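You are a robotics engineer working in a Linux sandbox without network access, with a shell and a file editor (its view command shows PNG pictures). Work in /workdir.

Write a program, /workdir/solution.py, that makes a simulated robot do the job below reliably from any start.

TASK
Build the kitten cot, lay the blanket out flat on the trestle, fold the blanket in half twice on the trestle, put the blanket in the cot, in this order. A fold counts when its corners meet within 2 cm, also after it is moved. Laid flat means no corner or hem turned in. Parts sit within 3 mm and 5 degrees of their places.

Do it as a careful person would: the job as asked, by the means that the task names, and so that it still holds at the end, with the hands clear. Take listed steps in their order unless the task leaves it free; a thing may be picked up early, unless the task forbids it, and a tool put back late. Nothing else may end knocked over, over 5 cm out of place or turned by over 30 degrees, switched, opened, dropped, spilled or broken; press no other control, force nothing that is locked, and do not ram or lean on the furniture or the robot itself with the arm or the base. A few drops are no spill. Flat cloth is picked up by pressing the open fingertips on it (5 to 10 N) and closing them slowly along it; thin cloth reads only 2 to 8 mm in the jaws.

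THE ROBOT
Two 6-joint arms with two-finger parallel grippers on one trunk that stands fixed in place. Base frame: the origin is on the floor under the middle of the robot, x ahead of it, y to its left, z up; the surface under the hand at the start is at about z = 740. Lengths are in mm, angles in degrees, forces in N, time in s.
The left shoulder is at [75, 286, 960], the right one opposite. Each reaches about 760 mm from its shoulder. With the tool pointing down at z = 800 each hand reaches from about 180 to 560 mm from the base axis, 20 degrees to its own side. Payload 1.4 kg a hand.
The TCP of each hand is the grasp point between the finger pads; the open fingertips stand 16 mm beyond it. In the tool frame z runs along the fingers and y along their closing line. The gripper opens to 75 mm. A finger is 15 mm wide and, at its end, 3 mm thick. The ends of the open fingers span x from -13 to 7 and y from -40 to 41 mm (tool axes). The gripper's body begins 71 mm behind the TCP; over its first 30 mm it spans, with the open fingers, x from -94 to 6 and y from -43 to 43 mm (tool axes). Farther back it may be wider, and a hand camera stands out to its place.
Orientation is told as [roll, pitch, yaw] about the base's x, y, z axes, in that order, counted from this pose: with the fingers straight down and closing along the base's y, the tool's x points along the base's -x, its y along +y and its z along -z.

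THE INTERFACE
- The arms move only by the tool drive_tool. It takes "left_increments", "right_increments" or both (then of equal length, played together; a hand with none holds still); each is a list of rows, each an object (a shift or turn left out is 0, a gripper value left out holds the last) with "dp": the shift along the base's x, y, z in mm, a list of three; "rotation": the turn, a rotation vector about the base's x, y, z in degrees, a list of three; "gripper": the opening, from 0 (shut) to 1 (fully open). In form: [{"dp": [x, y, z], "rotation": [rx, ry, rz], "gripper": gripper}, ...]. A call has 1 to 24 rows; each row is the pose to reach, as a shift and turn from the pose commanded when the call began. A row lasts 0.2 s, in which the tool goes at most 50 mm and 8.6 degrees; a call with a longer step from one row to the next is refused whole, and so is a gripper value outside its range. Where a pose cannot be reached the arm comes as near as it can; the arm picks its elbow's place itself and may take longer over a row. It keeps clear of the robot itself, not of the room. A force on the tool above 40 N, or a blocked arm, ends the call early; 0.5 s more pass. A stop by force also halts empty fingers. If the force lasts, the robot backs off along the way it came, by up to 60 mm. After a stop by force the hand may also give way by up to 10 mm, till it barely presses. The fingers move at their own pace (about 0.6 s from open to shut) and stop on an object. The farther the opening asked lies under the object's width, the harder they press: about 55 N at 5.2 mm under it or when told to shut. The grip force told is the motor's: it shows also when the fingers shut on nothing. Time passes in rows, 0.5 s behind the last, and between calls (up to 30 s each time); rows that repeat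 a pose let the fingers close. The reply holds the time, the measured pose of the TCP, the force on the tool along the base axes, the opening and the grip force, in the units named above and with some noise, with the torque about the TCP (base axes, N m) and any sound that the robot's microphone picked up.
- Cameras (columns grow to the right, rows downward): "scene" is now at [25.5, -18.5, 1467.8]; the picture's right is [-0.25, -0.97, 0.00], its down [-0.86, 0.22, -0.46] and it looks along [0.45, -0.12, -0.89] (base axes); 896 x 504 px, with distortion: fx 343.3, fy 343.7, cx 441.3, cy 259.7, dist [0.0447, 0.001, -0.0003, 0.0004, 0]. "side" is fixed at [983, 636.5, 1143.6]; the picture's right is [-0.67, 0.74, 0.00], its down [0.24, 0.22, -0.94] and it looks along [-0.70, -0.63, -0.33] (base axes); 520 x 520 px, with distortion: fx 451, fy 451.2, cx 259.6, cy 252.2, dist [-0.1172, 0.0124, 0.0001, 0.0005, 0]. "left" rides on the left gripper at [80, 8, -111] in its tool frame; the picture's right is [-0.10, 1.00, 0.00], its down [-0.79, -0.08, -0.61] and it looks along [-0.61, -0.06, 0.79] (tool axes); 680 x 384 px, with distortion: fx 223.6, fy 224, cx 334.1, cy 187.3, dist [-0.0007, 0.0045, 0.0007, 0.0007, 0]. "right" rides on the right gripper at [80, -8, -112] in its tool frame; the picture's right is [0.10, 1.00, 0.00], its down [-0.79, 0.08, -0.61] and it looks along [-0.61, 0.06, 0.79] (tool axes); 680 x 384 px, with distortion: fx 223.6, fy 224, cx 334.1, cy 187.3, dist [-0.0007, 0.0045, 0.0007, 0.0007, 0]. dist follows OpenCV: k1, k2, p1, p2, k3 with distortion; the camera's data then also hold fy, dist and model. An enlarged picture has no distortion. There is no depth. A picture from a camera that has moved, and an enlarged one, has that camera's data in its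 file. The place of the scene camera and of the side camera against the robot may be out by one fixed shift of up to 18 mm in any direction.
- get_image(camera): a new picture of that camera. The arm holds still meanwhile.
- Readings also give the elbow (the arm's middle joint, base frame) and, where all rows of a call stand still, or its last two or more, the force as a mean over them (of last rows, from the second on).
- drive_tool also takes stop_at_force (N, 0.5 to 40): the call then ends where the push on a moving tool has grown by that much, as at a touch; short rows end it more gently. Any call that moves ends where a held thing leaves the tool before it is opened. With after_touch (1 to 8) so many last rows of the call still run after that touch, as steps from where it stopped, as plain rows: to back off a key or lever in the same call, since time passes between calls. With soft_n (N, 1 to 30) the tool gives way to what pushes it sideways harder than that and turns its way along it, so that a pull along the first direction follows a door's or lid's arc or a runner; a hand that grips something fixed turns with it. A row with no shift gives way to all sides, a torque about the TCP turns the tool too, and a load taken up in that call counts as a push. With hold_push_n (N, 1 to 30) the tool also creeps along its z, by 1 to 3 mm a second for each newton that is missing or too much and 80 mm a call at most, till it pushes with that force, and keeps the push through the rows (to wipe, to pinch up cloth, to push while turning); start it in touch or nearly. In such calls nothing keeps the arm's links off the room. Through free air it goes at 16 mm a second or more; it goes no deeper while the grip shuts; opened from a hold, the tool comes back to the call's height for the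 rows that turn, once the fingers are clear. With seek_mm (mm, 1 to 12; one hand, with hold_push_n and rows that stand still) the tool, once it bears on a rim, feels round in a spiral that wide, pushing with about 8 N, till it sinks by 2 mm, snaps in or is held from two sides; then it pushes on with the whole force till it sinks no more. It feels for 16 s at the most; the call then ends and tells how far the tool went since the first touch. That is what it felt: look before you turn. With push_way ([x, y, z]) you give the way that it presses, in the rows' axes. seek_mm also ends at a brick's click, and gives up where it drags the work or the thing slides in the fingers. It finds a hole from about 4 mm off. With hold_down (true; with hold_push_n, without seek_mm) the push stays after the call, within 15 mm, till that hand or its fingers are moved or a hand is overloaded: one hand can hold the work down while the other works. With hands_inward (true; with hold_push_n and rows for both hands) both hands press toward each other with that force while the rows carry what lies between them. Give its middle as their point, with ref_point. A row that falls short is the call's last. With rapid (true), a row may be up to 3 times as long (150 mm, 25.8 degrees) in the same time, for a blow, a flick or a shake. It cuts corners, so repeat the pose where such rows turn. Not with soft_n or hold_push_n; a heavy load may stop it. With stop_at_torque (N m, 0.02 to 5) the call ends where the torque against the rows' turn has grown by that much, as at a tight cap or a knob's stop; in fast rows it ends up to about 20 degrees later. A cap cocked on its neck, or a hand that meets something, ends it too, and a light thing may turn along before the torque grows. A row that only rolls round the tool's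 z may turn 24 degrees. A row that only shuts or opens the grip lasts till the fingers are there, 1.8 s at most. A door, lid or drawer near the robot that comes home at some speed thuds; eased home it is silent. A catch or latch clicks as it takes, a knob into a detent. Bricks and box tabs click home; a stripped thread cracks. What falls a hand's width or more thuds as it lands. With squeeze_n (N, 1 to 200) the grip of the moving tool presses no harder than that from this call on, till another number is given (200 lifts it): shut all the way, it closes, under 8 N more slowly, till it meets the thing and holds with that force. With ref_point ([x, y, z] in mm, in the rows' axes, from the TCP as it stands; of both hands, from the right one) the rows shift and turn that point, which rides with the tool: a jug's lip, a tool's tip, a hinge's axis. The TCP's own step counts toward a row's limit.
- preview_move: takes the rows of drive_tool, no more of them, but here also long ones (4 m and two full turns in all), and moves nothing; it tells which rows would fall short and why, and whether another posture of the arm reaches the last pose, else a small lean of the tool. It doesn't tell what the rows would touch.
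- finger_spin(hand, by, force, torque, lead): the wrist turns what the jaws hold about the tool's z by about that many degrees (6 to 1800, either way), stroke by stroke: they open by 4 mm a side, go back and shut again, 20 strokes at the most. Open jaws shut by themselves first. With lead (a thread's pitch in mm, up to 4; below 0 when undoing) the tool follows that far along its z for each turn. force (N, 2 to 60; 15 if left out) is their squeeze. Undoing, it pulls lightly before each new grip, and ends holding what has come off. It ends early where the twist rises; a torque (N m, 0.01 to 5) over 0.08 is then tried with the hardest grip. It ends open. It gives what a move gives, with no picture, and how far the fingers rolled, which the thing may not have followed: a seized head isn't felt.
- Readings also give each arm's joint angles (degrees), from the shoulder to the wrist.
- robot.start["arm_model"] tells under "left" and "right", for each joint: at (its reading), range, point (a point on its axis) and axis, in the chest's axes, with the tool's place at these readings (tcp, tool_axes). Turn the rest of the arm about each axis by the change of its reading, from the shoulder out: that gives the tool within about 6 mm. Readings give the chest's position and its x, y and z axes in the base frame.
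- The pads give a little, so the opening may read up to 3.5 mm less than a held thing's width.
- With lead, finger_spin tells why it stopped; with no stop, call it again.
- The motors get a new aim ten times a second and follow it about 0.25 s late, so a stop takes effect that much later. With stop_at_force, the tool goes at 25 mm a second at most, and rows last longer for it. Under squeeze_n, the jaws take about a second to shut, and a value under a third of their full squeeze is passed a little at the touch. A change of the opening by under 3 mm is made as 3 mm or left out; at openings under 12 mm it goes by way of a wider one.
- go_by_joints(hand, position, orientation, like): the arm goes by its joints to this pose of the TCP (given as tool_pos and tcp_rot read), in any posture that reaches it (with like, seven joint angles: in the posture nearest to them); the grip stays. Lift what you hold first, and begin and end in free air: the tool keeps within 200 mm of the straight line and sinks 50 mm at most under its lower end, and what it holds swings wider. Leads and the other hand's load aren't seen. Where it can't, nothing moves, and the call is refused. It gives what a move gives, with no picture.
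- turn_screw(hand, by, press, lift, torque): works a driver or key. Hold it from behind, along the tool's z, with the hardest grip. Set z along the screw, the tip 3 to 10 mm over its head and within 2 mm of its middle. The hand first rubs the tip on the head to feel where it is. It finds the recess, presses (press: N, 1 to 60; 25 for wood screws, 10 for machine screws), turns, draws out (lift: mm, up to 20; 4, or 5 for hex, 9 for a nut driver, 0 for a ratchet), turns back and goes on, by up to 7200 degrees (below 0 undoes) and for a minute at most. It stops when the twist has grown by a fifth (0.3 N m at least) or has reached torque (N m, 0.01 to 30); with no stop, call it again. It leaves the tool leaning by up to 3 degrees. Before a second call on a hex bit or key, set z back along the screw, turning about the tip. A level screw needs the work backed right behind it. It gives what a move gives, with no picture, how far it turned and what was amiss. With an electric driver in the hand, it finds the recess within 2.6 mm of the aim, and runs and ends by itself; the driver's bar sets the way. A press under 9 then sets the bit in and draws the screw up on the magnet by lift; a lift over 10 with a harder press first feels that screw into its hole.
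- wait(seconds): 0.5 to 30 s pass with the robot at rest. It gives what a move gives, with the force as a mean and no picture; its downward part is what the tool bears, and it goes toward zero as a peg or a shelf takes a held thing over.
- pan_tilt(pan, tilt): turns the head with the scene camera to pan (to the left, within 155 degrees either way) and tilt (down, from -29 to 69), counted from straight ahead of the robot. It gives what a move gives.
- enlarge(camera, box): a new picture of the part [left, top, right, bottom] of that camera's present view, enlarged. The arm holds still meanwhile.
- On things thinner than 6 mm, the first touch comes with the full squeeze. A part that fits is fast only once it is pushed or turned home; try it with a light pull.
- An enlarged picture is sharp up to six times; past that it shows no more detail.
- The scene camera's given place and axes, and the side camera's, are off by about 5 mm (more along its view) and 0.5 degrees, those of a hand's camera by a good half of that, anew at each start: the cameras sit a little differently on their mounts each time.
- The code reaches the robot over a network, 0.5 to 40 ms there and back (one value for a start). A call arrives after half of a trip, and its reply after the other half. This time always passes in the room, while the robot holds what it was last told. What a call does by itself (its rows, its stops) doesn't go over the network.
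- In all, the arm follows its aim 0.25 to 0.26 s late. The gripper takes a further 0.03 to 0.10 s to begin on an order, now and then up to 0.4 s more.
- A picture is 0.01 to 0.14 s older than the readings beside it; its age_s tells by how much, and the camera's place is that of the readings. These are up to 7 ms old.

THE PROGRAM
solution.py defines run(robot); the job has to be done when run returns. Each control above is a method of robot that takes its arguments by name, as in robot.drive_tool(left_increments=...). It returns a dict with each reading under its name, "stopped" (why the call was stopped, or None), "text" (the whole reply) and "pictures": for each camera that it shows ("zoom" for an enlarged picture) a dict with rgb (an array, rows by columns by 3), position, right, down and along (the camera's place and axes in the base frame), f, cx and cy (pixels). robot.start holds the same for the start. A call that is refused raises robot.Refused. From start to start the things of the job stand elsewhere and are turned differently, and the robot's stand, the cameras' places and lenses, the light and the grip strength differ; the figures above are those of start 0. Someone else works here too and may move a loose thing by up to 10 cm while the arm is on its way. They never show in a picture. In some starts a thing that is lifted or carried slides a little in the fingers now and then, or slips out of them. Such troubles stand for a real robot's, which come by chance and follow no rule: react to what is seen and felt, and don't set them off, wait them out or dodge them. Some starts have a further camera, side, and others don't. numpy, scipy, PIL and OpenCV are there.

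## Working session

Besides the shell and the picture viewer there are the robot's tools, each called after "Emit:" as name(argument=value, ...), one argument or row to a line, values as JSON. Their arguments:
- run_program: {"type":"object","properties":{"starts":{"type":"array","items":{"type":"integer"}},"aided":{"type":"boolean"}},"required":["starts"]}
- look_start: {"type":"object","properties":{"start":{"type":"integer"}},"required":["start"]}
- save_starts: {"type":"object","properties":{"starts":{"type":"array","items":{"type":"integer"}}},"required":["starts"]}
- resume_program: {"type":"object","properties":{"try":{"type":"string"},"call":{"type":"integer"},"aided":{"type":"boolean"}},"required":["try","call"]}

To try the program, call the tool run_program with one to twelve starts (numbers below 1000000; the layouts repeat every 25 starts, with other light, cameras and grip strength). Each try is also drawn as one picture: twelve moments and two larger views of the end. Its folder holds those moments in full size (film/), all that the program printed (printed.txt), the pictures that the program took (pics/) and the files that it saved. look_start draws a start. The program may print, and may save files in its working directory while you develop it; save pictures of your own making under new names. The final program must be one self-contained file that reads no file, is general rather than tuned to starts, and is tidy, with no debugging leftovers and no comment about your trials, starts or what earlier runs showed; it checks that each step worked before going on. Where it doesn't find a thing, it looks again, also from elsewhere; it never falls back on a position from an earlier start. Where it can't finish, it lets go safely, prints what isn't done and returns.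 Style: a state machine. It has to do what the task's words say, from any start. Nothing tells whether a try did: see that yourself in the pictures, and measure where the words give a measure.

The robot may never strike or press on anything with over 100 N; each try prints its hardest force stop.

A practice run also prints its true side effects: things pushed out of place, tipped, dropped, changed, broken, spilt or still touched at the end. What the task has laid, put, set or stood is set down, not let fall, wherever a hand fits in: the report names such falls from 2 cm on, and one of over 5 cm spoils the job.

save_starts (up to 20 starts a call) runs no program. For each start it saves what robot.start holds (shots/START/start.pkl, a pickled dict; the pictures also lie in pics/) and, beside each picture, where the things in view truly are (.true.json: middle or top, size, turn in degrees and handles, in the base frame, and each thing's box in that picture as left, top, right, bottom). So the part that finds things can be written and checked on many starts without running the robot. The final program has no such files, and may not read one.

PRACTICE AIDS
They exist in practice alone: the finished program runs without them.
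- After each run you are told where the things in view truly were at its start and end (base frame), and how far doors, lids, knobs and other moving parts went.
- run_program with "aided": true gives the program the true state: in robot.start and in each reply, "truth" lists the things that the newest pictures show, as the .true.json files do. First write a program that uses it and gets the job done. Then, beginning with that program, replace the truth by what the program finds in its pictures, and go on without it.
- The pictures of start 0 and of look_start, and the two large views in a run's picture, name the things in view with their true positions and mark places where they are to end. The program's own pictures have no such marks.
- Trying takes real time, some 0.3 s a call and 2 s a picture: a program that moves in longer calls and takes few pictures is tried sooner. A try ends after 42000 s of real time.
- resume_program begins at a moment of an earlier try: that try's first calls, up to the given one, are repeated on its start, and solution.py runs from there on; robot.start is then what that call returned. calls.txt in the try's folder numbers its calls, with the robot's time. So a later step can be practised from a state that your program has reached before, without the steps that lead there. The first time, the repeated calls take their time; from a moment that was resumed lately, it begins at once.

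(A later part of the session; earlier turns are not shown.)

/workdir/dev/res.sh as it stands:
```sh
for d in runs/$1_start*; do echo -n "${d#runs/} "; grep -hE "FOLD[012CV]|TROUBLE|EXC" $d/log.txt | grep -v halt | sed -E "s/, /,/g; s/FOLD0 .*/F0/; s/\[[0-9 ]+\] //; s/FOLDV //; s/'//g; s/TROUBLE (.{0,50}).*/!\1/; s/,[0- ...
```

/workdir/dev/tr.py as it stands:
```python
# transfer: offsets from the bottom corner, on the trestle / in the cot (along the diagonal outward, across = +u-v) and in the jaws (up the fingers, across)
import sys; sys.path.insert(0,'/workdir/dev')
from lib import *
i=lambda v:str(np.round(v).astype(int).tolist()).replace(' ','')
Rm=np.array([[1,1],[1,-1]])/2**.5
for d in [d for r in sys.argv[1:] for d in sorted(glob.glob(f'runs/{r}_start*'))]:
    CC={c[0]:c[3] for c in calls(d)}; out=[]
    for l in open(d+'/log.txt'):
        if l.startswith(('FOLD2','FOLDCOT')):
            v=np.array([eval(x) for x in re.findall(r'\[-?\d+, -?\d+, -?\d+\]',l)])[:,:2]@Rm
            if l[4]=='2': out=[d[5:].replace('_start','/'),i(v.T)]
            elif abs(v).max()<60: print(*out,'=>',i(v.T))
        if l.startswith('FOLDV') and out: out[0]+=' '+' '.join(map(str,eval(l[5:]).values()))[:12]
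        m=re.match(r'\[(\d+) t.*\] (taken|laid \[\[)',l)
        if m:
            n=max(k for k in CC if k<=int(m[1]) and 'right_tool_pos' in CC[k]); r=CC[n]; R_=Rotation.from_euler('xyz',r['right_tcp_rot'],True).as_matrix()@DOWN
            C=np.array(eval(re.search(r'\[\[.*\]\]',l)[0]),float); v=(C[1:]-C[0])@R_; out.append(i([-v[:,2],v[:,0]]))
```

Emit:
run_program(
  starts=[0,10,15,16,18,19,21,24,104,117,120,122],
  aided=true,
)

```text
start 0: the program ran to its end; ended at 675 s after 313 calls; force stops 0; side effects: none; picture: runs/125_start0/film.png
truly, at the start (base frame, mm): headboard middle [354.0, 291.0, 820.0], turned 15.0 degrees; footboard middle [367.0, 243.0, 781.0], turned 15.0 degrees; blanket middle [349.0, -56.0, 763.0], its own corners [[323.0, 18.0, 747.0], [434.0, 46.0, 752.0], [327.0, -59.0, 794.0], [191.0, -143.0, 743.0]], 22% lying open; trestle top [530.0, 0.0, 740.0], turned -90.0 degrees; cot top [385.0, -420.0, 768.0], turned -90.0 degrees; board rack middle [361.0, 267.0, 753.0], turned 15.0 degrees; kitten cot middle [385.0, -420.0, 782.0], turned -90.0 degrees
truly, at the end (base frame, mm): headboard middle [357.0, 419.0, 820.0], turned 0.0 degrees; footboard middle [357.0, 369.0, 781.0], turned 0.0 degrees; blanket middle [415.0, 77.0, 752.0], its own corners [[505.0, -48.0, 748.0], [502.0, -45.0, 743.0], [500.0, -44.0, 762.0], [510.0, -50.0, 759.0]], 26% lying open; trestle top [530.0, 0.0, 740.0], turned -90.0 degrees; cot top [377.0, -476.0, 768.0], turned -91.0 degrees; cot leaflet middle [771.0, 118.0, 873.0], turned -95.0 degrees; kitten cot middle [377.0, -476.0, 782.0], turned -91.0 degrees

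start 10: the program ran to its end; ended at 866 s after 448 calls; force stops 0; side effects: none; picture: runs/125_start10/film.png
truly, at the start (base frame, mm): headboard middle [463.0, 463.0, 820.0], turned -6.0 degrees; footboard middle [457.0, 413.0, 781.0], turned -6.0 degrees; blanket middle [383.0, -77.0, 764.0], its own corners [[328.0, -23.0, 744.0], [468.0, 27.0, 755.0], [359.0, -96.0, 789.0], [228.0, -168.0, 743.0]], 23% lying open; trestle top [530.0, 0.0, 740.0], turned -90.0 degrees; cot top [385.0, -420.0, 768.0], turned -90.0 degrees; board rack middle [460.0, 438.0, 753.0], turned -6.0 degrees; kitten cot middle [385.0, -420.0, 782.0], turned -90.0 degrees
truly, at the end (base frame, mm): headboard middle [463.0, 463.0, 820.0], turned -6.0 degrees; footboard middle [457.0, 413.0, 781.0], turned -6.0 degrees; blanket middle [381.0, -527.0, 779.0], its own corners [[479.0, -638.0, 771.0], [480.0, -648.0, 776.0], [488.0, -650.0, 784.0], [482.0, -622.0, 796.0]], 26% lying open; trestle top [530.0, 0.0, 740.0], turned -90.0 degrees; cot top [368.0, -526.0, 768.0], turned -90.0 degrees; cot leaflet middle [750.0, 137.0, 873.0], turned -81.0 degrees; kitten cot middle [368.0, -526.0, 782.0], turned -90.0 degrees; board rack middle [460.0, 438.0, 753.0], turned -6.0 degrees

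start 15: the program ran to its end; ended at 743 s after 360 calls; force stops 0; side effects: none; picture: runs/125_start15/film.png
truly, at the start (base frame, mm): headboard middle [535.0, 315.0, 820.0], turned -15.0 degrees; footboard middle [522.0, 266.0, 781.0], turned -15.0 degrees; blanket middle [447.0, -144.0, 764.0], its own corners [[411.0, -68.0, 752.0], [541.0, -49.0, 754.0], [413.0, -164.0, 788.0], [279.0, -216.0, 743.0]], 22% lying open; trestle top [630.0, -100.0, 740.0], turned -90.0 degrees; cot top [485.0, -520.0, 768.0], turned -90.0 degrees; board rack middle [529.0, 290.0, 753.0], turned -15.0 degrees; kitten cot middle [485.0, -520.0, 782.0], turned -90.0 degrees
truly, at the end (base frame, mm): headboard middle [545.0, 414.0, 820.0], turned -1.0 degrees; footboard middle [544.0, 364.0, 781.0], turned -1.0 degrees; blanket middle [445.0, 13.0, 747.0], its own corners [[498.0, 223.0, 744.0], [316.0, 224.0, 743.0], [274.0, -239.0, 743.0], [669.0, -211.0, 744.0]], 78% lying open; trestle top [630.0, -100.0, 740.0], turned -90.0 degrees; cot top [494.0, -512.0, 768.0], turned -88.0 degrees; kitten cot middle [494.0, -512.0, 782.0], turned -88.0 degrees; board rack middle [545.0, 389.0, 753.0], turned -1.0 degrees

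start 16: the program ran to its end; ended at 741 s after 399 calls; force stops 0; side effects: none; picture: runs/125_start16/film.png
truly, at the start (base frame, mm): headboard middle [420.0, 360.0, 820.0], turned -15.0 degrees; footboard middle [408.0, 312.0, 781.0], turned -15.0 degrees; blanket middle [416.0, 75.0, 765.0], its own corners [[394.0, 155.0, 743.0], [506.0, 173.0, 753.0], [376.0, 68.0, 774.0], [251.0, 5.0, 743.0]], 22% lying open; trestle top [580.0, 50.0, 740.0], turned -90.0 degrees; cot top [435.0, -370.0, 768.0], turned -90.0 degrees; board rack middle [414.0, 336.0, 753.0], turned -15.0 degrees; kitten cot middle [435.0, -370.0, 782.0], turned -90.0 degrees
truly, at the end (base frame, mm): headboard middle [421.0, 437.0, 820.0], turned -14.0 degrees; footboard middle [409.0, 389.0, 781.0], turned -14.0 degrees; blanket middle [443.0, -479.0, 780.0], its own corners [[529.0, -598.0, 777.0], [537.0, -598.0, 771.0], [542.0, -586.0, 793.0], [540.0, -601.0, 785.0]], 25% lying open; trestle top [580.0, 50.0, 740.0], turned -90.0 degrees; cot top [429.0, -470.0, 768.0], turned -90.0 degrees; kitten cot middle [429.0, -470.0, 782.0], turned -90.0 degrees; cot leaflet middle [792.0, 24.0, 873.0], turned -89.0 degrees; board rack middle [415.0, 413.0, 753.0], turned -14.0 degrees

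start 18: the program ran to its end; ended at 850 s after 443 calls; force stops 0; side effects: none; picture: runs/125_start18/film.png
truly, at the start (base frame, mm): headboard middle [534.0, 410.0, 820.0], turned -5.0 degrees; footboard middle [529.0, 360.0, 781.0], turned -5.0 degrees; blanket middle [435.0, -99.0, 764.0], its own corners [[366.0, -48.0, 747.0], [493.0, 24.0, 754.0], [411.0, -156.0, 803.0], [278.0, -197.0, 743.0]], 23% lying open; trestle top [580.0, -50.0, 740.0], turned -90.0 degrees; cot top [435.0, -470.0, 768.0], turned -90.0 degrees; board rack middle [532.0, 385.0, 753.0], turned -5.0 degrees; kitten cot middle [435.0, -470.0, 782.0], turned -90.0 degrees
truly, at the end (base frame, mm): headboard middle [534.0, 410.0, 820.0], turned -5.0 degrees; footboard middle [529.0, 360.0, 781.0], turned -5.0 degrees; blanket middle [427.0, -473.0, 779.0], its own corners [[520.0, -598.0, 776.0], [517.0, -590.0, 771.0], [517.0, -588.0, 792.0], [525.0, -599.0, 788.0]], 25% lying open; trestle top [580.0, -50.0, 740.0], turned -90.0 degrees; cot top [416.0, -470.0, 768.0], turned -90.0 degrees; kitten cot middle [416.0, -470.0, 782.0], turned -90.0 degrees; board rack middle [532.0, 385.0, 753.0], turned -5.0 degrees; cot leaflet middle [764.0, -62.0, 873.0], turned -89.0 degrees

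start 19: the program ran to its end; ended at 753 s after 402 calls; force stops 0; side effects: none; picture: runs/125_start19/film.png
truly, at the start (base frame, mm): headboard middle [404.0, 193.0, 820.0], turned -30.0 degrees; footboard middle [379.0, 150.0, 781.0], turned -30.0 degrees; blanket middle [399.0, -301.0, 765.0], its own corners [[341.0, -238.0, 743.0], [469.0, -193.0, 751.0], [357.0, -332.0, 790.0], [229.0, -377.0, 746.0]], 21% lying open; trestle top [580.0, -250.0, 740.0], turned -90.0 degrees; cot top [435.0, -670.0, 768.0], turned -90.0 degrees; board rack middle [392.0, 171.0, 753.0], turned -30.0 degrees
truly, at the end (base frame, mm): headboard middle [400.0, 398.0, 820.0], turned -1.0 degrees; footboard middle [400.0, 348.0, 781.0], turned -1.0 degrees; blanket middle [456.0, -587.0, 780.0], its own corners [[562.0, -696.0, 775.0], [555.0, -695.0, 771.0], [559.0, -687.0, 793.0], [560.0, -709.0, 785.0]], 26% lying open; trestle top [580.0, -250.0, 740.0], turned -90.0 degrees; cot top [442.0, -584.0, 768.0], turned -89.0 degrees; kitten cot middle [442.0, -584.0, 782.0], turned -89.0 degrees; board rack middle [400.0, 372.0, 753.0], turned -1.0 degrees; cot leaflet middle [802.0, -135.0, 873.0], turned -78.0 degrees

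start 21: the program ran to its end; ended at 823 s after 428 calls; force stops 0; side effects: none; picture: runs/125_start21/film.png
truly, at the start (base frame, mm): headboard middle [464.0, 150.0, 820.0], turned -9.0 degrees; footboard middle [457.0, 101.0, 781.0], turned -9.0 degrees; blanket middle [431.0, -139.0, 764.0], its own corners [[373.0, -85.0, 743.0], [509.0, -31.0, 755.0], [413.0, -155.0, 803.0], [275.0, -238.0, 743.0]], 22% lying open; trestle top [580.0, -150.0, 740.0], turned -90.0 degrees; cot top [435.0, -570.0, 768.0], turned -90.0 degrees; board rack middle [460.0, 125.0, 753.0], turned -9.0 degrees; kitten cot middle [435.0, -570.0, 782.0], turned -90.0 degrees
truly, at the end (base frame, mm): headboard middle [467.0, 427.0, 820.0], turned -9.0 degrees; footboard middle [459.0, 377.0, 781.0], turned -9.0 degrees; blanket middle [442.0, -562.0, 780.0], its own corners [[526.0, -694.0, 785.0], [533.0, -669.0, 796.0], [528.0, -688.0, 771.0], [518.0, -691.0, 776.0]], 25% lying open; trestle top [580.0, -150.0, 740.0], turned -90.0 degrees; cot top [429.0, -566.0, 768.0], turned -89.0 degrees; kitten cot middle [429.0, -566.0, 782.0], turned -89.0 degrees; cot leaflet middle [807.0, 0.0, 873.0], turned -86.0 degrees; board rack middle [463.0, 402.0, 753.0], turned -9.0 degrees

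start 24: the program ran to its end; ended at 661 s after 357 calls; force stops 0; side effects: none; picture: runs/125_start24/film.png
truly, at the start (base frame, mm): headboard middle [373.0, 252.0, 820.0], turned -11.0 degrees; footboard middle [363.0, 203.0, 781.0], turned -11.0 degrees; blanket middle [362.0, -143.0, 764.0], its own corners [[302.0, -91.0, 744.0], [434.0, -32.0, 754.0], [351.0, -159.0, 811.0], [207.0, -238.0, 743.0]], 22% lying open; trestle top [530.0, -100.0, 740.0], turned -90.0 degrees; cot top [385.0, -520.0, 768.0], turned -90.0 degrees; board rack middle [368.0, 227.0, 753.0], turned -11.0 degrees; kitten cot middle [385.0, -520.0, 782.0], turned -90.0 degrees
truly, at the end (base frame, mm): headboard middle [373.0, 252.0, 820.0], turned -11.0 degrees; footboard middle [363.0, 203.0, 781.0], turned -11.0 degrees; blanket middle [398.0, -297.0, 765.0], its own corners [[416.0, -304.0, 742.0], [286.0, -297.0, 800.0], [408.0, -353.0, 761.0], [272.0, -261.0, 746.0]], 20% lying open; trestle top [530.0, -100.0, 740.0], turned -90.0 degrees; cot top [445.0, -624.0, 768.0], turned -91.0 degrees; kitten cot middle [445.0, -624.0, 782.0], turned -91.0 degrees

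start 104: the program ran to its end; ended at 668 s after 332 calls; force stops 0; side effects: none; picture: runs/125_start104/film.png
truly, at the start (base frame, mm): headboard middle [493.0, 247.0, 820.0], turned -26.0 degrees; footboard middle [471.0, 202.0, 781.0], turned -26.0 degrees; blanket middle [419.0, -7.0, 761.0], its own corners [[394.0, 79.0, 743.0], [541.0, 69.0, 753.0], [489.0, -196.0, 743.0], [244.0, -32.0, 743.0]], 30% lying open; trestle top [580.0, -50.0, 740.0], turned -90.0 degrees; cot top [435.0, -470.0, 768.0], turned -90.0 degrees; kitten cot middle [435.0, -470.0, 782.0], turned -90.0 degrees; board rack middle [482.0, 224.0, 753.0], turned -26.0 degrees
truly, at the end (base frame, mm): headboard middle [487.0, 444.0, 820.0], turned -27.0 degrees; footboard middle [464.0, 400.0, 781.0], turned -27.0 degrees; blanket middle [437.0, -20.0, 744.0], its own corners [[620.0, 241.0, 743.0], [282.0, 232.0, 766.0], [329.0, -274.0, 752.0], [624.0, -274.0, 743.0]], 89% lying open; trestle top [580.0, -50.0, 740.0], turned -90.0 degrees; cot top [422.0, -480.0, 768.0], turned -89.0 degrees; kitten cot middle [422.0, -480.0, 782.0], turned -89.0 degrees; board rack middle [476.0, 422.0, 753.0], turned -27.0 degrees

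start 117: the program ran to its end; ended at 892 s after 447 calls; force stops 0; side effects: none; picture: runs/125_start117/film.png
truly, at the start (base frame, mm): headboard middle [430.0, 384.0, 820.0], turned 30.0 degrees; footboard middle [455.0, 341.0, 781.0], turned 30.0 degrees; blanket middle [491.0, 43.0, 765.0], its own corners [[442.0, 108.0, 746.0], [574.0, 143.0, 754.0], [469.0, 25.0, 795.0], [330.0, -32.0, 743.0]], 21% lying open; trestle top [580.0, 50.0, 740.0], turned -90.0 degrees; cot top [435.0, -370.0, 768.0], turned -90.0 degrees; board rack middle [443.0, 362.0, 753.0], turned 30.0 degrees; kitten cot middle [435.0, -370.0, 782.0], turned -90.0 degrees
truly, at the end (base frame, mm): headboard middle [437.0, 453.0, 820.0], turned 29.0 degrees; footboard middle [462.0, 410.0, 781.0], turned 29.0 degrees; blanket middle [397.0, -291.0, 785.0], its own corners [[494.0, -414.0, 781.0], [310.0, -333.0, 772.0], [503.0, -426.0, 771.0], [444.0, -230.0, 770.0]], 25% lying open; cot top [410.0, -304.0, 768.0], turned -91.0 degrees; kitten cot middle [410.0, -304.0, 782.0], turned -91.0 degrees; cot leaflet middle [724.0, 240.0, 873.0], turned -92.0 degrees

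start 120: the program ran to its end; ended at 830 s after 423 calls; force stops 0; side effects: none; picture: runs/125_start120/film.png
truly, at the start (base frame, mm): headboard middle [459.0, 240.0, 820.0], turned -1.0 degrees; footboard middle [459.0, 190.0, 781.0], turned -1.0 degrees; blanket middle [468.0, -118.0, 764.0], its own corners [[424.0, -38.0, 761.0], [531.0, -1.0, 754.0], [441.0, -159.0, 811.0], [295.0, -192.0, 743.0]], 24% lying open; trestle top [630.0, -100.0, 740.0], turned -90.0 degrees; cot top [485.0, -520.0, 768.0], turned -90.0 degrees; board rack middle [459.0, 215.0, 753.0], turned -1.0 degrees; kitten cot middle [485.0, -520.0, 782.0], turned -90.0 degrees
truly, at the end (base frame, mm): headboard middle [468.0, 406.0, 820.0], turned -1.0 degrees; footboard middle [467.0, 356.0, 781.0], turned -1.0 degrees; blanket middle [481.0, -477.0, 780.0], its own corners [[575.0, -584.0, 776.0], [579.0, -581.0, 771.0], [588.0, -587.0, 794.0], [559.0, -614.0, 804.0]], 25% lying open; trestle top [630.0, -100.0, 740.0], turned -90.0 degrees; cot top [481.0, -479.0, 768.0], turned -91.0 degrees; kitten cot middle [481.0, -479.0, 782.0], turned -91.0 degrees; board rack middle [468.0, 380.0, 753.0], turned -1.0 degrees; cot leaflet middle [809.0, 27.0, 873.0], turned -96.0 degrees

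start 122: the program ran to its end; ended at 643 s after 315 calls; force stops 0; side effects: none; picture: runs/125_start122/film.png
truly, at the start (base frame, mm): headboard middle [476.0, 365.0, 820.0], turned 3.0 degrees; footboard middle [479.0, 315.0, 781.0], turned 3.0 degrees; blanket middle [464.0, 49.0, 764.0], its own corners [[435.0, 126.0, 743.0], [582.0, 124.0, 749.0], [436.0, 60.0, 787.0], [286.0, 17.0, 745.0]], 21% lying open; trestle top [580.0, 50.0, 740.0], turned -90.0 degrees; cot top [435.0, -370.0, 768.0], turned -90.0 degrees; board rack middle [478.0, 340.0, 753.0], turned 3.0 degrees; kitten cot middle [435.0, -370.0, 782.0], turned -90.0 degrees
truly, at the end (base frame, mm): headboard middle [477.0, 426.0, 820.0], turned 3.0 degrees; footboard middle [480.0, 376.0, 781.0], turned 3.0 degrees; blanket middle [448.0, 1.0, 744.0], its own corners [[234.0, 226.0, 743.0], [626.0, 268.0, 744.0], [573.0, -189.0, 747.0], [264.0, -241.0, 746.0]], 89% lying open; trestle top [580.0, 50.0, 740.0], turned -90.0 degrees; kitten cot middle [445.0, -469.0, 782.0], turned -89.0 degrees; board rack middle [478.0, 401.0, 753.0], turned 3.0 degrees
```

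```bash
cd /workdir && bash dev/res.sh 125; python3 dev/lays.py 125 | sort -k2,2n -s | sed -E 's/plan.*far/far/' | cut -c1-130; python3 dev/tr.py 125
```

```text
125_start0 {swing: 0} F0 F1 A [22,-10] B [10,3] {deep: 43} !a pose was out of reach [(fold_twice,169),(fold_tw {swing: 140} F0 F1 A [12,-2] B [2,3] {deep: 37} !a pose was out of reach [(fold_twice,169),(fold_tw {swing: 140} 
125_start10 {swing: 140} F0 F1 A [21,5] B [10,8] {deep: 37} F2 [8,7] [5,1] [2,-10] max 17 {left: edge,rslant: 20} FCOT [16,0] [17,-15] [4,-15] max 22 {swing: 140} F0 F1 A [16,-2] B [7,3] {deep: 43} F2 [8,5] [5,18] [-13,7] max 21 {left: edge,rslant: 20} FCOT [10,2] [12,9] [-15,5] max 27 
125_start104 {swing: 0} F0 F1 A [5,-1] B [-3,10] {deep: 37} F2 [0,18] [14,14] [-8,15] max 22 {left: corner,rslant: 20} FCOT [11,2] [20,-4] [0,5] max 21 {swing: 0} 
125_start117 {swing: 140} !no corner of the blanket is within reach [(spread, {swing: 0} F0 F1 A [9,-7] B [1,-8] {deep: 43} F2 [0,-7] [15,2] [-5,4] max 20 {left: corner,rslant: 20} FCOT [3,-15] [19,-13] [0,3] max 25 {swing: 140} F0 F1 A [43,-82] B [8,-41] {deep: 37} F2 [0,22] [-88,-150] [-13,20] max 193 {left: corner,rslant: 20} FCOT [182,93] [125,-114] [172,82] max 214 
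125_start120 {swing: 140} F0 F1 A [18,-5] B [7,4] {deep: 43} F2 [4,6] [2,24] [-17,12] max 24 {left: edge,rslant: 45} FCOT [72,150] [72,161] [57,161] max 176 {swing: 140} F0 F1 A [14,-3] B [4,-1] {deep: 37} F2 [4,-2] [35,3] [5,9] max 35 {left: edge,rslant: 45} FCOT [3,-4] [32,-23] [7,8] max 40 {swing: 140} 
125_start122 {swing: 140} F0 F1 A [11,0] B [0,8] {deep: 43} F2 [2,13] [11,14] [-5,17] max 18 {left: corner,rslant: 45} FCOT [204,118] [211,114] [191,124] max 239 {swing: 0} 
125_start15 {swing: 0} F0 F1 A [7,-7] B [1,3] {deep: 37} F2 [0,3] [13,5] [-10,-1] max 23 {left: corner,rslant: 20} FCOT [2,-2] [13,-3] [0,2] max 13 {swing: 0} 
125_start16 {swing: 140} F0 F1 A [11,-2] B [7,-1] {deep: 43} F2 [5,-1] [6,13] [-9,5] max 17 {left: corner,rslant: 20} FCOT [9,-11] [11,4] [-5,4] max 20 {swing: 140} F0 F1 A [20,-12] B [4,-2] {deep: 43} F2 [3,-1] [10,11] [-12,8] max 22 {left: corner,rslant: 20} FCOT [0,-8] [3,3] [-12,6] max 18 {swing: 140} 
125_start18 {swing: 0} F0 F1 A [18,-4] B [7,0] {deep: 43} F2 [6,5] [4,20] [-7,14] max 20 {left: corner,rslant: 45} FCOT [9,-15] [8,-7] [-4,-1] max 19 {swing: 0} F0 F1 A [19,7] B [8,6] {deep: 43} F2 [6,7] [8,15] [-6,6] max 17 {left: edge,rslant: 45} FCOT [8,4] [9,9] [-2,1] max 13 
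125_start19 {swing: 140} F0 F1 A [17,9] B [-2,15] {deep: 37} F2 [4,17] [5,21] [-11,13] max 21 {left: corner,rslant: 45} FCOT [210,116] [212,116] [192,116] max 242 {swing: 140} F0 F1 A [17,5] B [2,8] {deep: 43} F2 [2,8] [18,6] [-1,6] max 19 {left: edge,rslant: 45} FCOT [2,8] [15,4] [-7,5] max 22 {swing: 140} 
125_start21 {swing: 0} F0 F1 A [9,-4] B [1,13] {deep: 43} F2 [0,13] [25,12] [1,12] max 27 {left: edge,rslant: 20} FCOT [10,2] [29,2] [2,16] max 29 {swing: 140} F0 F1 A [7,-5] B [1,2] {deep: 37} F2 [0,1] [7,7] [-15,3] max 22 {left: edge,rslant: 45} FCOT [5,-9] [7,-1] [-18,3] max 26 {swing: 140} 
125_start24 {swing: 140} !the blanket is out of reach [(spread,160),(spread, {swing: 0} F0 !stopped in row 7 (left hand): the held thing left  {swing: 0} F0 F1 A [42,-19] B [9,4] {deep: 43} F2 [7,3] [-99,-104] [-4,-4] max 150 !the cot does not go where it is to be [(draw_cot_n {left: corner,rslant: 45} !the blanket is out of reach [(tuck_in,188),(tuck_i {left: corner,rslant: 20} !the blanket is out of reach [(tuck_in,188),(tuck_i {left: corner,rslant: 20} !the blanket is out of reach [(tuck_in,188),(tuck_i {swing: 140} !no corner of the blanket is within reach [(spread, {swing: 140} 
473 0 hem 210 far [189 175] near [-199 -214] ('391', '395') OK
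486 0 hem 210 far [173 171] near [-125 -146] ('346', '346') --
496 0 hem 210 far [176 164] near [-216 -226] ('393', '393') OK
471 10 hem 205 far [153 136] near [-180 -186] ('373', '365') --
478 10 hem 205 far [207 183] near [-186 -200] ('388', '399') OK
481 10 hem 205 far [148 142] near [-127 -131] ('331', '315') --
481 10 hem 205 far [167 165] near [-137 -146] ('345', '346') --
477 15 hem 250 far [143 131] near [-180 -187] ('355', '354') --
477 15 hem 250 far [207 190] near [-182 -189] ('397', '384') OK
485 15 hem 250 far [153 107] near [-128 -134] ('327', '313') --
480 16 hem 235 far [209 207] near [-178 -179] ('397', '388') OK
482 16 hem 235 far [190 189] near [-203 -207] ('397', '396') OK
448 18 hem 225 far [201 150] near [-185 -236] ('369', '394') --
455 18 hem 225 far [191 157] near [-185 -196] ('381', '387') --
461 18 hem 225 far [204 107] near [-186 -190] ('391', '358') --
475 18 hem 225 far [187 187] near [-197 -205] ('394', '388') OK
479 18 hem 225 far [193 160] near [-183 -199] ('380', '381') OK
473 21 hem 250 far [202 175] near [-189 -213] ('395', '393') OK
477 21 hem 250 far [200 160] near [-195 -223] ('390', '395') OK
468 24 hem 200 far [183 170] near [-199 -221] ('389', '386') OK
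471 24 hem 200 far [193 193] near [-189 -197] ('394', '391') OK
481 24 hem 200 far [200 160] near [-128 -148] ('365', '337') --
478 117 hem 210 far [203 197] near [-180 -187] ('392', '389') OK
478 120 hem 230 far [204 188] near [-190 -199] ('398', '394') OK
486 120 hem 230 far [152 112] near [-144 -146] ('316', '336') --
125/10 edge 20 [[11,4,-6],[0,4,8]] [[7,45,41],[7,2,2]] [[5,43,40],[8,6,5]] => [[11,1,-8],[11,23,13]]
125/10 edge 20 [[9,16,-4],[2,-9,-14]] [[5,20,40],[5,8,-14]] [[4,20,39],[5,8,-11]] => [[8,15,-7],[6,2,-14]]
125/104 corner 20 [[13,20,6],[-13,-1,-16]] [[9,37,41],[-9,12,-10]] [[10,37,40],[-9,14,-5]] => [[9,11,4],[6,17,-4]]
125/117 corner 20 [[-4,12,-1],[6,9,-5]] [[8,36,42],[8,12,-12]] [[7,33,42],[9,15,-8]] => [[-8,4,2],[13,23,-2]]
125/120 edge 45 [[2,28,11],[5,21,-2]] [[6,18,37],[4,19,1]] [[7,18,36],[4,18,3]] => [[-1,6,11],[5,39,-1]]
125/15 corner 20 [[3,14,-7],[-3,6,-6]] [[4,5,48],[-2,8,-12]] [[5,2,47],[-2,10,-6]] => [[0,7,1],[3,11,-1]]
125/16 corner 20 [[4,13,-4],[4,-6,-9]] [[9,8,46],[9,2,-11]] [[7,8,46],[9,3,-7]] => [[-1,11,-1],[14,5,-6]]
125/16 corner 20 [[0,14,-4],[4,0,-13]] [[9,27,50],[3,1,-13]] [[7,24,48],[4,3,-11]] => [[-6,4,-4],[6,0,-13]]
125/18 corner 45 [[7,16,1],[1,-8,-13]] [[17,34,30],[2,-3,-11]] [[9,28,27],[9,3,-10]] => [[-4,1,-4],[17,11,-2]]
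125/18 edge 45 [[9,16,-4],[-1,-6,-1]] [[6,44,31],[2,-9,0]] [[4,44,30],[2,-10,-1]] => [[8,13,-1],[3,0,-2]]
125/19 edge 45 [[6,18,2],[-5,6,-5]] [[4,28,31],[-2,1,-8]] [[5,29,32],[-4,2,-10]] => [[7,13,-1],[-4,8,-8]]
125/21 edge 20 [[9,26,8],[-9,8,-8]] [[3,3,43],[-3,22,-12]] [[2,5,43],[-3,18,-13]] => [[8,22,13],[6,19,-10]]
125/21 edge 45 [[1,10,-9],[0,1,-11]] [[4,41,34],[4,1,-10]] [[4,37,34],[3,5,-11]] => [[-3,4,-11],[10,6,-15]]
```

```bash
cd /workdir && ls && wc -l src/*.py && cat solution.py && cat src/i_fold.py
```

```text
bak
dev
pics
runs
shots
solution.py
src
start0
   207 src/a_base.py
   222 src/b_shapes.py
    79 src/c_room.py
   255 src/d_rig.py
   461 src/e_survey.py
   114 src/f_reach.py
   487 src/g_build.py
   403 src/h_cloth.py
   291 src/i_fold.py
   218 src/j_job.py
  2737 total
import sys; sys.path.insert(0,'/workdir/dev')
from lib import *
@guard
def run(robot):
    VERBOSE[0]=False; CAP[0]=640; VARY.update(TUCK_IN={'left':['edge','corner'],'rslant':[45,20]},SPREAD={'swing':[0,140]},FOLD_TWICE={'deep':[37,43]})
    Job.tidy_up=lambda j:State.INSPECT
    whole(robot,'MAKE_ROOM'); log('END')


# ---------------------------------------------------------------- folding

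Q = dict(deep=37, lead={1: (-12, -8, 0), -1: (8, -10, 0)}, lead2={1: (6, 8, 0), -1: (-6, -7, 0)}, left="edge", linset=35, ldepth=55, ltilt=30, rslant=45, together=1, inset=18, splay=45, nod=30, narrow=0, short=26, drag=20, low=22, aside=3, gap=36, tilt=30, stroke=15)


def rectangle(outline, way):
    """Where the four sides of an outline meet, counter-clockwise from the near right as seen along a heading."""
    points = outline.points[:, :2]
    box = cv2.boxPoints(cv2.minAreaRect(points.astype(np.float32))).astype(float)
    box = np.array([box[np.argmax(unit(box - box.mean(0)) @ toward(way + angle)[:2])] for angle in (-135, -45, 45, 135)])

    def side(start, end, across):
        run, inset = (points - start) @ unit(end - start), (points - start) @ unit(across - start)
        near = points[(inset < 50) & (run > 35) & (run < 120)]
        if len(near) < 10:
            raise Trouble("the blanket doesn't lie as a rectangle")
        x, y, *point = cv2.fitLine(near.astype(np.float32), cv2.DIST_HUBER, 0, 0.01, 0.01).ravel()
        return -y, x, np.dot((-y, x), point)

    lines = np.array([(side(corner, before, after), side(corner, after, before))
                      for before, corner, after in zip(np.roll(box, 1, 0), box, np.roll(box, -1, 0))])
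    return np.array([at_height(np.linalg.solve(pair[:, :2], pair[:, 2]), TABLE_Z) for pair in lines])


def misfit(outline, way, size):
    """By how many mm an outline's sides miss a size, and by how many it strays from sharp corners and fair sides."""
    if abs(outline.area / np.prod(size) - 1) < 0.2:
        with contextlib.suppress(Trouble):
            corners = rectangle(outline, way)
            sides = np.roll(corners, -1, 0) - corners
            dents = np.abs(np.cross(unit(sides), outline.points[:, None] - corners)[..., 2]).min(1)
            gaps = norm((outline.points[:, None] - corners)[..., :2]).min(0)
            trace("misfit", norm(sides), dents.max(), gaps)
            return np.abs(norm(sides) - np.tile(size, 2)).max(), max(dents.max() / 2, gaps.max())
    return np.inf, np.inf


class Fold:
    """The way of the hands that bring one edge of the lying blanket over onto the opposite one.

    corners run counter-clockwise from the right end of the edge that is lifted, as seen along the fold;
    sides tells for each hand whether it takes the left end (1) or the right one (-1).
    On its way up, the edge draws the rest of the blanket after it by a drag. Close to the robot's body it is pinched farther in.
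    """

    def __init__(self, outline, corners, sides, layers, drag, body):
        self.outline, self.sides, self.layers, self.drag = outline, sides, layers, drag
        run = corners[[1, 2]].mean(0) - corners[[0, 3]].mean(0)
        self.way, self.length = heading(run), norm(run)
        self.starts = {hand: corners[(3 + 3 * side) // 2] for hand, side in sides.items()}
        self.ends = {hand: corners[(3 + side) // 2] for hand, side in sides.items()}
        self.flaps, self.nips = {}, {}
        for hand, side in sides.items():
            loose, deeper = layers > 1 and side > 0, max(58 - body.distance(self.starts[hand] + 120 * EZ), 0) * (layers == 1)
            self.flaps[hand] = 19 + 4 * layers + deeper
            self.nips[hand] = corner_nip(self.starts[hand] + deeper * toward(self.way), self.way - 45 * side,
                                         Q["deep"] if loose else 38 + 6 * layers, step=P["step"] * loose).facing(self.way)

    def point(self, hand, corners, run, up):
        """The fingers at a crease gather more cloth, so they come down farther in."""
        inset = Q["inset"] + 22 * (corners is self.ends and self.layers > 1 > self.sides[hand])
        return corners[hand] + turn(EZ, self.way) @ (run, -self.sides[hand] * inset, up)

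    def station(self, hand, point, share, **options):
        """The fingers turn from the hanging cloth to the lying one as the share of it that lies grows."""
        side = self.sides[hand]
        care = (np.array([0.4, 0.15, 0.25]) + 0.5 * (share == 1)) * (1.4 ** side if self.layers > 1 else 1)
        return Station(point, self.way + Q["splay"] * side * share, -Q["nod"] * share, care, sway=-25 * side * (1 - share), **options)

    def tug(self):
        return {hand: [Station(self.point(hand, self.starts, 6, 24), nip.closing, care=(0.6, 0.3, 0.6), margin=4, give=15)]
                for hand, nip in self.nips.items()}

    def lift(self):
        lying, stations = self.length / 2 + 25, {}
        line = self.length - self.drag - lying - 42
        for hand, flap in self.flaps.items():
            free = self.length - flap
            high = np.interp(lying, *trailing(free, np.linspace(0, free - 1, 50)))
            course = [(12 + line / 4, 0.4 * high), (0.6 * line, 0.75 * high), (line, high), (line + 10, free - lying + 35)]
            stations[hand] = [self.station(hand, self.point(hand, self.starts, *stop), 0, give=30) for stop in course]
            stations[hand][-1].shown = np.concatenate([np.linspace(*self.ends.values(), 3) - (self.drag + back) * toward(self.way) for back in (0, 30, 90)])
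        return stations

    def descent(self, drag=0.0):
        stations = {}
        for hand, flap in self.flaps.items():
            free = self.length / 2 - flap
            course = [(*trailing(free, share * free, 0.25), share) for share in (0, 0.15, 0.4, 0.65)] + [(free, 11, 1)]
            stations[hand] = [self.station(hand, self.point(hand, self.ends, run - drag - self.length / 2, up + 6 * self.layers), share,
                                           opening=20, margin=4, give=0) for run, up, share in course]
        return stations

    def course(self):
        return {hand: self.lift()[hand][2:] + row[2::2] for hand, row in self.descent(self.drag).items()}

    def slide(self, hand, outline, drag):
        """How the corner that a hand is to meet has slid."""
        offsets = self.ends[hand] - self.outline.points
        return outline.follow(self.outline, (norm(offsets) < 260) & (offsets @ toward(self.way) < 160), shift(-drag * toward(self.way)))

    def gauge(self, hand, outline, hold):
        """Measures the flap in a hand by how far the taut cloth reaches from it."""
        with contextlib.suppress(Unseen):
            end = apply(self.slide(hand, outline, 18), self.ends[hand])
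            flap = (self.ends[hand] - self.starts[hand] - end + hold) @ toward(self.way)
            self.flaps[hand] += 0.4 * self.layers * (np.clip(flap, 12, 55) - self.flaps[hand])
        trace("flap", hand, self.flaps[hand], flap=(self, hand, outline, hold))

    def aim(self, outline, leads):
        """Follows the corners that are to be met, and gives them; a hidden one is taken to have slid like the other."""
        slides = {}
        for hand in HANDS:
            with contextlib.suppress(Unseen):
                slides[hand] = self.slide(hand, outline, self.drag)
                slides.setdefault(OTHER[hand], slides[hand])
        if not slides:
            raise Unseen("too little of the blanket's hem is in sight")
        self.way += np.mean([heading(slide[:3, 0]) for slide in slides.values()])
        met = {hand: apply(slides[hand], self.ends[hand]) for hand in HANDS}
        self.ends = {hand: met[hand] + turn(EZ, self.way) @ leads[side] for hand, side in self.sides.items()}
        return met


class Transfer:
    """The way of the hands that carry the folded blanket by the ends of its open long edge and lay it across the cot.

    The right hand scoops up the four corners while the left one pins the layers behind them.
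    """

    def __init__(self, outline, corners):
        way, rim = heading(corners[[0, 3]].mean(0) - corners[1:3].mean(0)), outline.picture.raised(outline.points, TABLE_Z + 12)
        low, high = np.percentile(rim @ turn(EZ, way), (5, 95), 0)
        self.start, self.length = frame(turn(EZ, way)) @ shift(low[0], (low[1] + high[1]) / 2, TABLE_Z), high[0] - low[0]
        self.inward = way - 45
        self.slant = {"edge": 0, "corner": 45, "squeeze": 45}[Q["left"]]
        local = apply(inverse(self.start), rim)
        aside = local[local[:, 0] < 70, 1].min() + Q["linset"]
        left = (apply(self.start, (local[np.abs(local[:, 1] - aside) < 12, 0].min(), aside, 0)) if Q["left"] == "edge"
                else chord(rim, way + 45, 20)[0] - 20 * toward(way + 45))
        self.corner = chord(rim, self.inward, 20)[0] - 20 * toward(self.inward)
        right = self.corner + 28 * (1 - Q["rslant"] / 45) * toward(way - 90)
        self.pin = right + (P["scoop"] + Q["gap"]) * toward(way - Q["rslant"])
        self.nips = {"left": Squeeze(rim, way + 45).facing(way) if Q["left"] == "squeeze"
                     else corner_nip(left, way + self.slant, Q["ldepth"], care=(2, 1, 4), step=P["rise"]),
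                     "right": corner_nip(right, way - Q["rslant"], P["scoop"], care=(1, 2, 4), step=P["rise"])}
        self.nips["right"].follow = P["follow"]
        self.holds = {hand: apply(inverse(self.start), nip.point + nip.slide) for hand, nip in self.nips.items()}
        self.hanging, self.last = self.length - self.holds["right"][0] + 17, (self.holds["right"][0] - Q["short"], Q["low"])

    def overreach(self):
        """By how much, and which way, the four corners lie too far off for the scoop."""
        reach = at_height(self.corner - 55 * toward(self.inward) - ARM_BASE["right"], 0)
        return norm(reach) - 475, unit(reach)

    def bed(self, cot):
        """Where in the cot the held edge is to lie."""
        return min((cot @ frame(turn(EZ, way)) @ shift(10 - self.length / 2, -Q["aside"], COT_FLOOR) for way in (-90, 90)), key=lambda bed: bed[0, 0])

    def strain(self, cot):
        """How far the hands must stretch, huddle up to the body or turn, to lay the blanket in a cot that stands so."""
        bed = self.bed(cot)
        points = apply(bed, [[(run, hold[1], 0) for run in (self.length, 30)] for hold in self.holds.values()])
        reach = norm((points - [[ARM_BASE[hand]] for hand in self.holds])[..., :2])
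        return (((np.maximum(reach - 560, 0) / 50) ** 2 + (np.maximum(270 - points[..., 0], 0) / 25) ** 2).sum()
                + ((heading(-bed[:3, 0]) + 12) / 15) ** 2)

    def stations(self, place, course):
        """Near the ground, the fingers turn so that the corners can fall flat from them."""
        way, stations = heading(place[:3, 0]), {hand: [] for hand in HANDS}
        for run, up in course:
            low = np.clip(1.3 - up / 100, 0, 1)
            left, right = apply(place, [(run, self.holds["left"][1] + Q["narrow"], max(up, 34)), (run, self.holds["right"][1] - Q["narrow"], up)])
            options = dict(margin=2, give=30 * (low == 0))
            if Q["left"] == "squeeze":
                stations["left"].append(Station(left, way - 45, 0, (0.3, 0.15, 0.2 + 0.15 * low), opening=20 + 20 * low, **options))
            else:
                left = apply(place, (run + self.holds["left"][0] - self.holds["right"][0], self.holds["left"][1] + Q["narrow"], max(up, 28)))
                stations["left"].append(Station(left, way + self.slant * low, Q["ltilt"] * low, (0.6, 0.2, 0.4), opening=20, **options))
            stations["right"].append(Station(right, way - Q["rslant"] * low, Q["tilt"] * low, (0.7, 0.4, 0.6), opening=20, sway=35 * (low - 1) * Q["rslant"] / 45, **options))
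        return stations

    def peel(self):
        return self.stations(self.start, [(100, 110)])

    def lift(self, cot):
        rise = self.stations(self.start, [(0.6 * self.length, self.hanging - 20), (0.6 * self.length, self.hanging + 110)])
        over = self.stations(self.bed(cot), [(0.6 * self.length, self.hanging + 85), (self.length + Q["drag"], self.hanging + 55)])
        return {hand: rise[hand] + over[hand] for hand in HANDS}

    def descent(self, cot):
        course = [trailing(self.hanging, share * self.hanging) for share in (0.01, 0.2, 0.4, 0.6, 0.75)]
        course = [(self.length + Q["drag"] - run, up) for run, up in course if up > Q["low"] + 10]
        return self.stations(self.bed(cot), course + [self.last])

    def course(self, cot):
        """The stations that decide how to take hold; the right hand's camera is to be on the outside."""
        stations = {hand: self.lift(cot)[hand][1::2] + self.descent(cot)[hand][2:3] + self.descent(cot)[hand][-1:] for hand in HANDS}
        stations["right"][-1].flips = (0,)
        return stations

    def vacated(self):
        """The patch of the trestle that comes into view as the four corners are lifted off it."""
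        patch = block(np.arange(6, 40, 2), np.arange(-30, 31, 2), [3])
        return self.corner + patch[np.abs(patch[:, 1]) < patch[:, 0]] @ turn(EZ, self.inward).T


class Folder:
    """Folds the flat blanket twice and lays it in the cot."""

    def __init__(self, cloth):
        self.cloth, self.rig, self.scene = cloth, cloth.rig, cloth.scene
        self.covered = None

    def fold(self, folds, leads):
        """Makes the easiest of some folds; leads tell how far the corners are to land from those that are seen."""
        cloth, rig = self.cloth, self.rig
        fold = min(folds, key=lambda fold: cloth.effort(fold.nips, fold.course())) if folds[1:] else folds[0]
        trace("fold", fold.sides, fold.ends)
        cloth.take(fold.nips, fold.course())
        cloth.carry(fold.tug(), pace=0.3)
        outline = cloth.look()
        for hand in HANDS:
            fold.gauge(hand, outline, tip(rig.pose(hand)))
        cloth.carry(fold.lift(), pace=0.4)
        self.covered = fold.aim(cloth.look(), leads)["right"]
        cloth.lower(cloth.plan(fold.descent(), cloth.flips)[0],
                    {hand: (1 - side * (fold.layers - 1)) / 2 for hand, side in fold.sides.items()})
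        trace("stage", stage=(cloth, fold), keep_at=(self, fold))
        cloth.let_go({hand: 15 * toward(fold.way + 45 * side) for hand, side in fold.sides.items()})

    def fold_once(self, outline, corners):
        """Folds the near half onto the far one, which it first draws within reach of both hands."""
        crease, back = (corners[[0, 3]] + corners[[1, 2]]) / 2, unit(corners[0] - corners[1])
        nearest = np.interp(corners[3, 1], (250, 300), (305, 255))
        drag = max(drag for drag in range(30, 221, 5) if drag == 30 or (self.scene.on_table(crease + drag * back, 45).all()
                                                                        and (crease + drag * back)[:, 0].min() > nearest))
        self.fold([Fold(outline, corners, {"left": 1, "right": -1}, 1, drag, self.scene.body)], Q["lead"])

    def fold_twice(self, outline, corners):
        """Folds the left half onto the right one, aiming between the corner that was covered and the outline's."""
        axes = turn(EZ, heading(corners[1] - corners[2]))
        rim = (outline.picture.raised(outline.points, TABLE_Z + 6) - corners[1]) @ axes
        seen = corners[1] + axes @ (*rim[norm(rim) < norm(rim).min() + 30, :2].max(0) - (12, 8), 0)
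        corners[1] = (seen + (self.covered if norm(self.covered - seen) < 22 else seen)) / 2 + axes @ (6, 4, 0)
        drag = np.clip(-40 - corners[1, 1], 30, LONG / 2 - 15)
        self.fold([Fold(outline, np.roll(corners, 1, 0), {"left": side, "right": -side}, 2, drag, self.scene.body) for side in (1, -1)], Q["lead2"])

    def draw_near(self, transfer):
        """Slides the folded blanket toward the right arm; the soft arm trails its command by some way."""
        excess, away = transfer.overreach()
        with self.cloth.pinned("left", transfer.pin + 15 * toward(transfer.inward), transfer.inward):
            self.rig.move({"left": shift(-(excess + 25) * away) @ self.rig.goal["left"]}, pace=0.3)

    def tuck_in(self, transfer):
        """Lays the folded blanket in the cot; tells where in the cot its four corners are."""
        cloth, rig, cot = self.cloth, self.rig, self.scene.cot
        for hand, flip in cloth.plan(approaches(transfer.nips, transfer.course(cot)))[1].items():
            transfer.nips[hand].flips = (flip,)
        with cloth.pinned("left", transfer.pin, transfer.inward):
            cloth.take({"right": transfer.nips["right"]})
        picture = rig.close_up(transfer.vacated(), 90, "right")
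        left_behind = sample(colour_masks(picture)["cloth"].astype(np.float32), picture.pixels(transfer.vacated())).mean()
        trace("taken", left_behind, tuck=cloth, marked=(picture, transfer.vacated()))
        if left_behind > 0.15:
            cloth.carry({"right": transfer.stations(transfer.start, [transfer.last])["right"]}, pace=0.4)
            raise Trouble("a layer of the blanket was left behind")
        cloth.take({"left": transfer.nips["left"]})
        cloth.carry(transfer.peel(), pace=0.4)
        trace("peeled", tuck=cloth)
        cloth.carry(transfer.lift(cot), pace=0.4)
        rig.stay(HANDS, bias=rig.sag(HANDS, 0.7), rows=4)
        trace("over", tuck=cloth, keep_at=(self, transfer))
        return self.lay_in(transfer)

    def lay_in(self, transfer):
        cloth, rig, cot = self.cloth, self.rig, self.scene.cot
        cloth.carry(transfer.descent(cot), pace=0.4)
        trace("laid", tuck=cloth)
        out = heading(transfer.bed(cot)[:3, 0]) + 180
        strokes = {"left": Q["stroke"] * toward(out + transfer.slant), "right": Q["stroke"] * toward(out - Q["rslant"])}
        if Q["left"] == "squeeze":
            cloth.let_go({"right": strokes["right"]})
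            cloth.flips = {}
            rig.stay(["left"], {"left": (10, 75)}, rows=6, more=True)
            rig.move({"left": shift(90 * EZ) @ rig.goal["left"]}, pace=0.4)
        else:
            cloth.let_go(strokes)
        return apply(inverse(cot) @ transfer.bed(cot), transfer.holds["right"])
```

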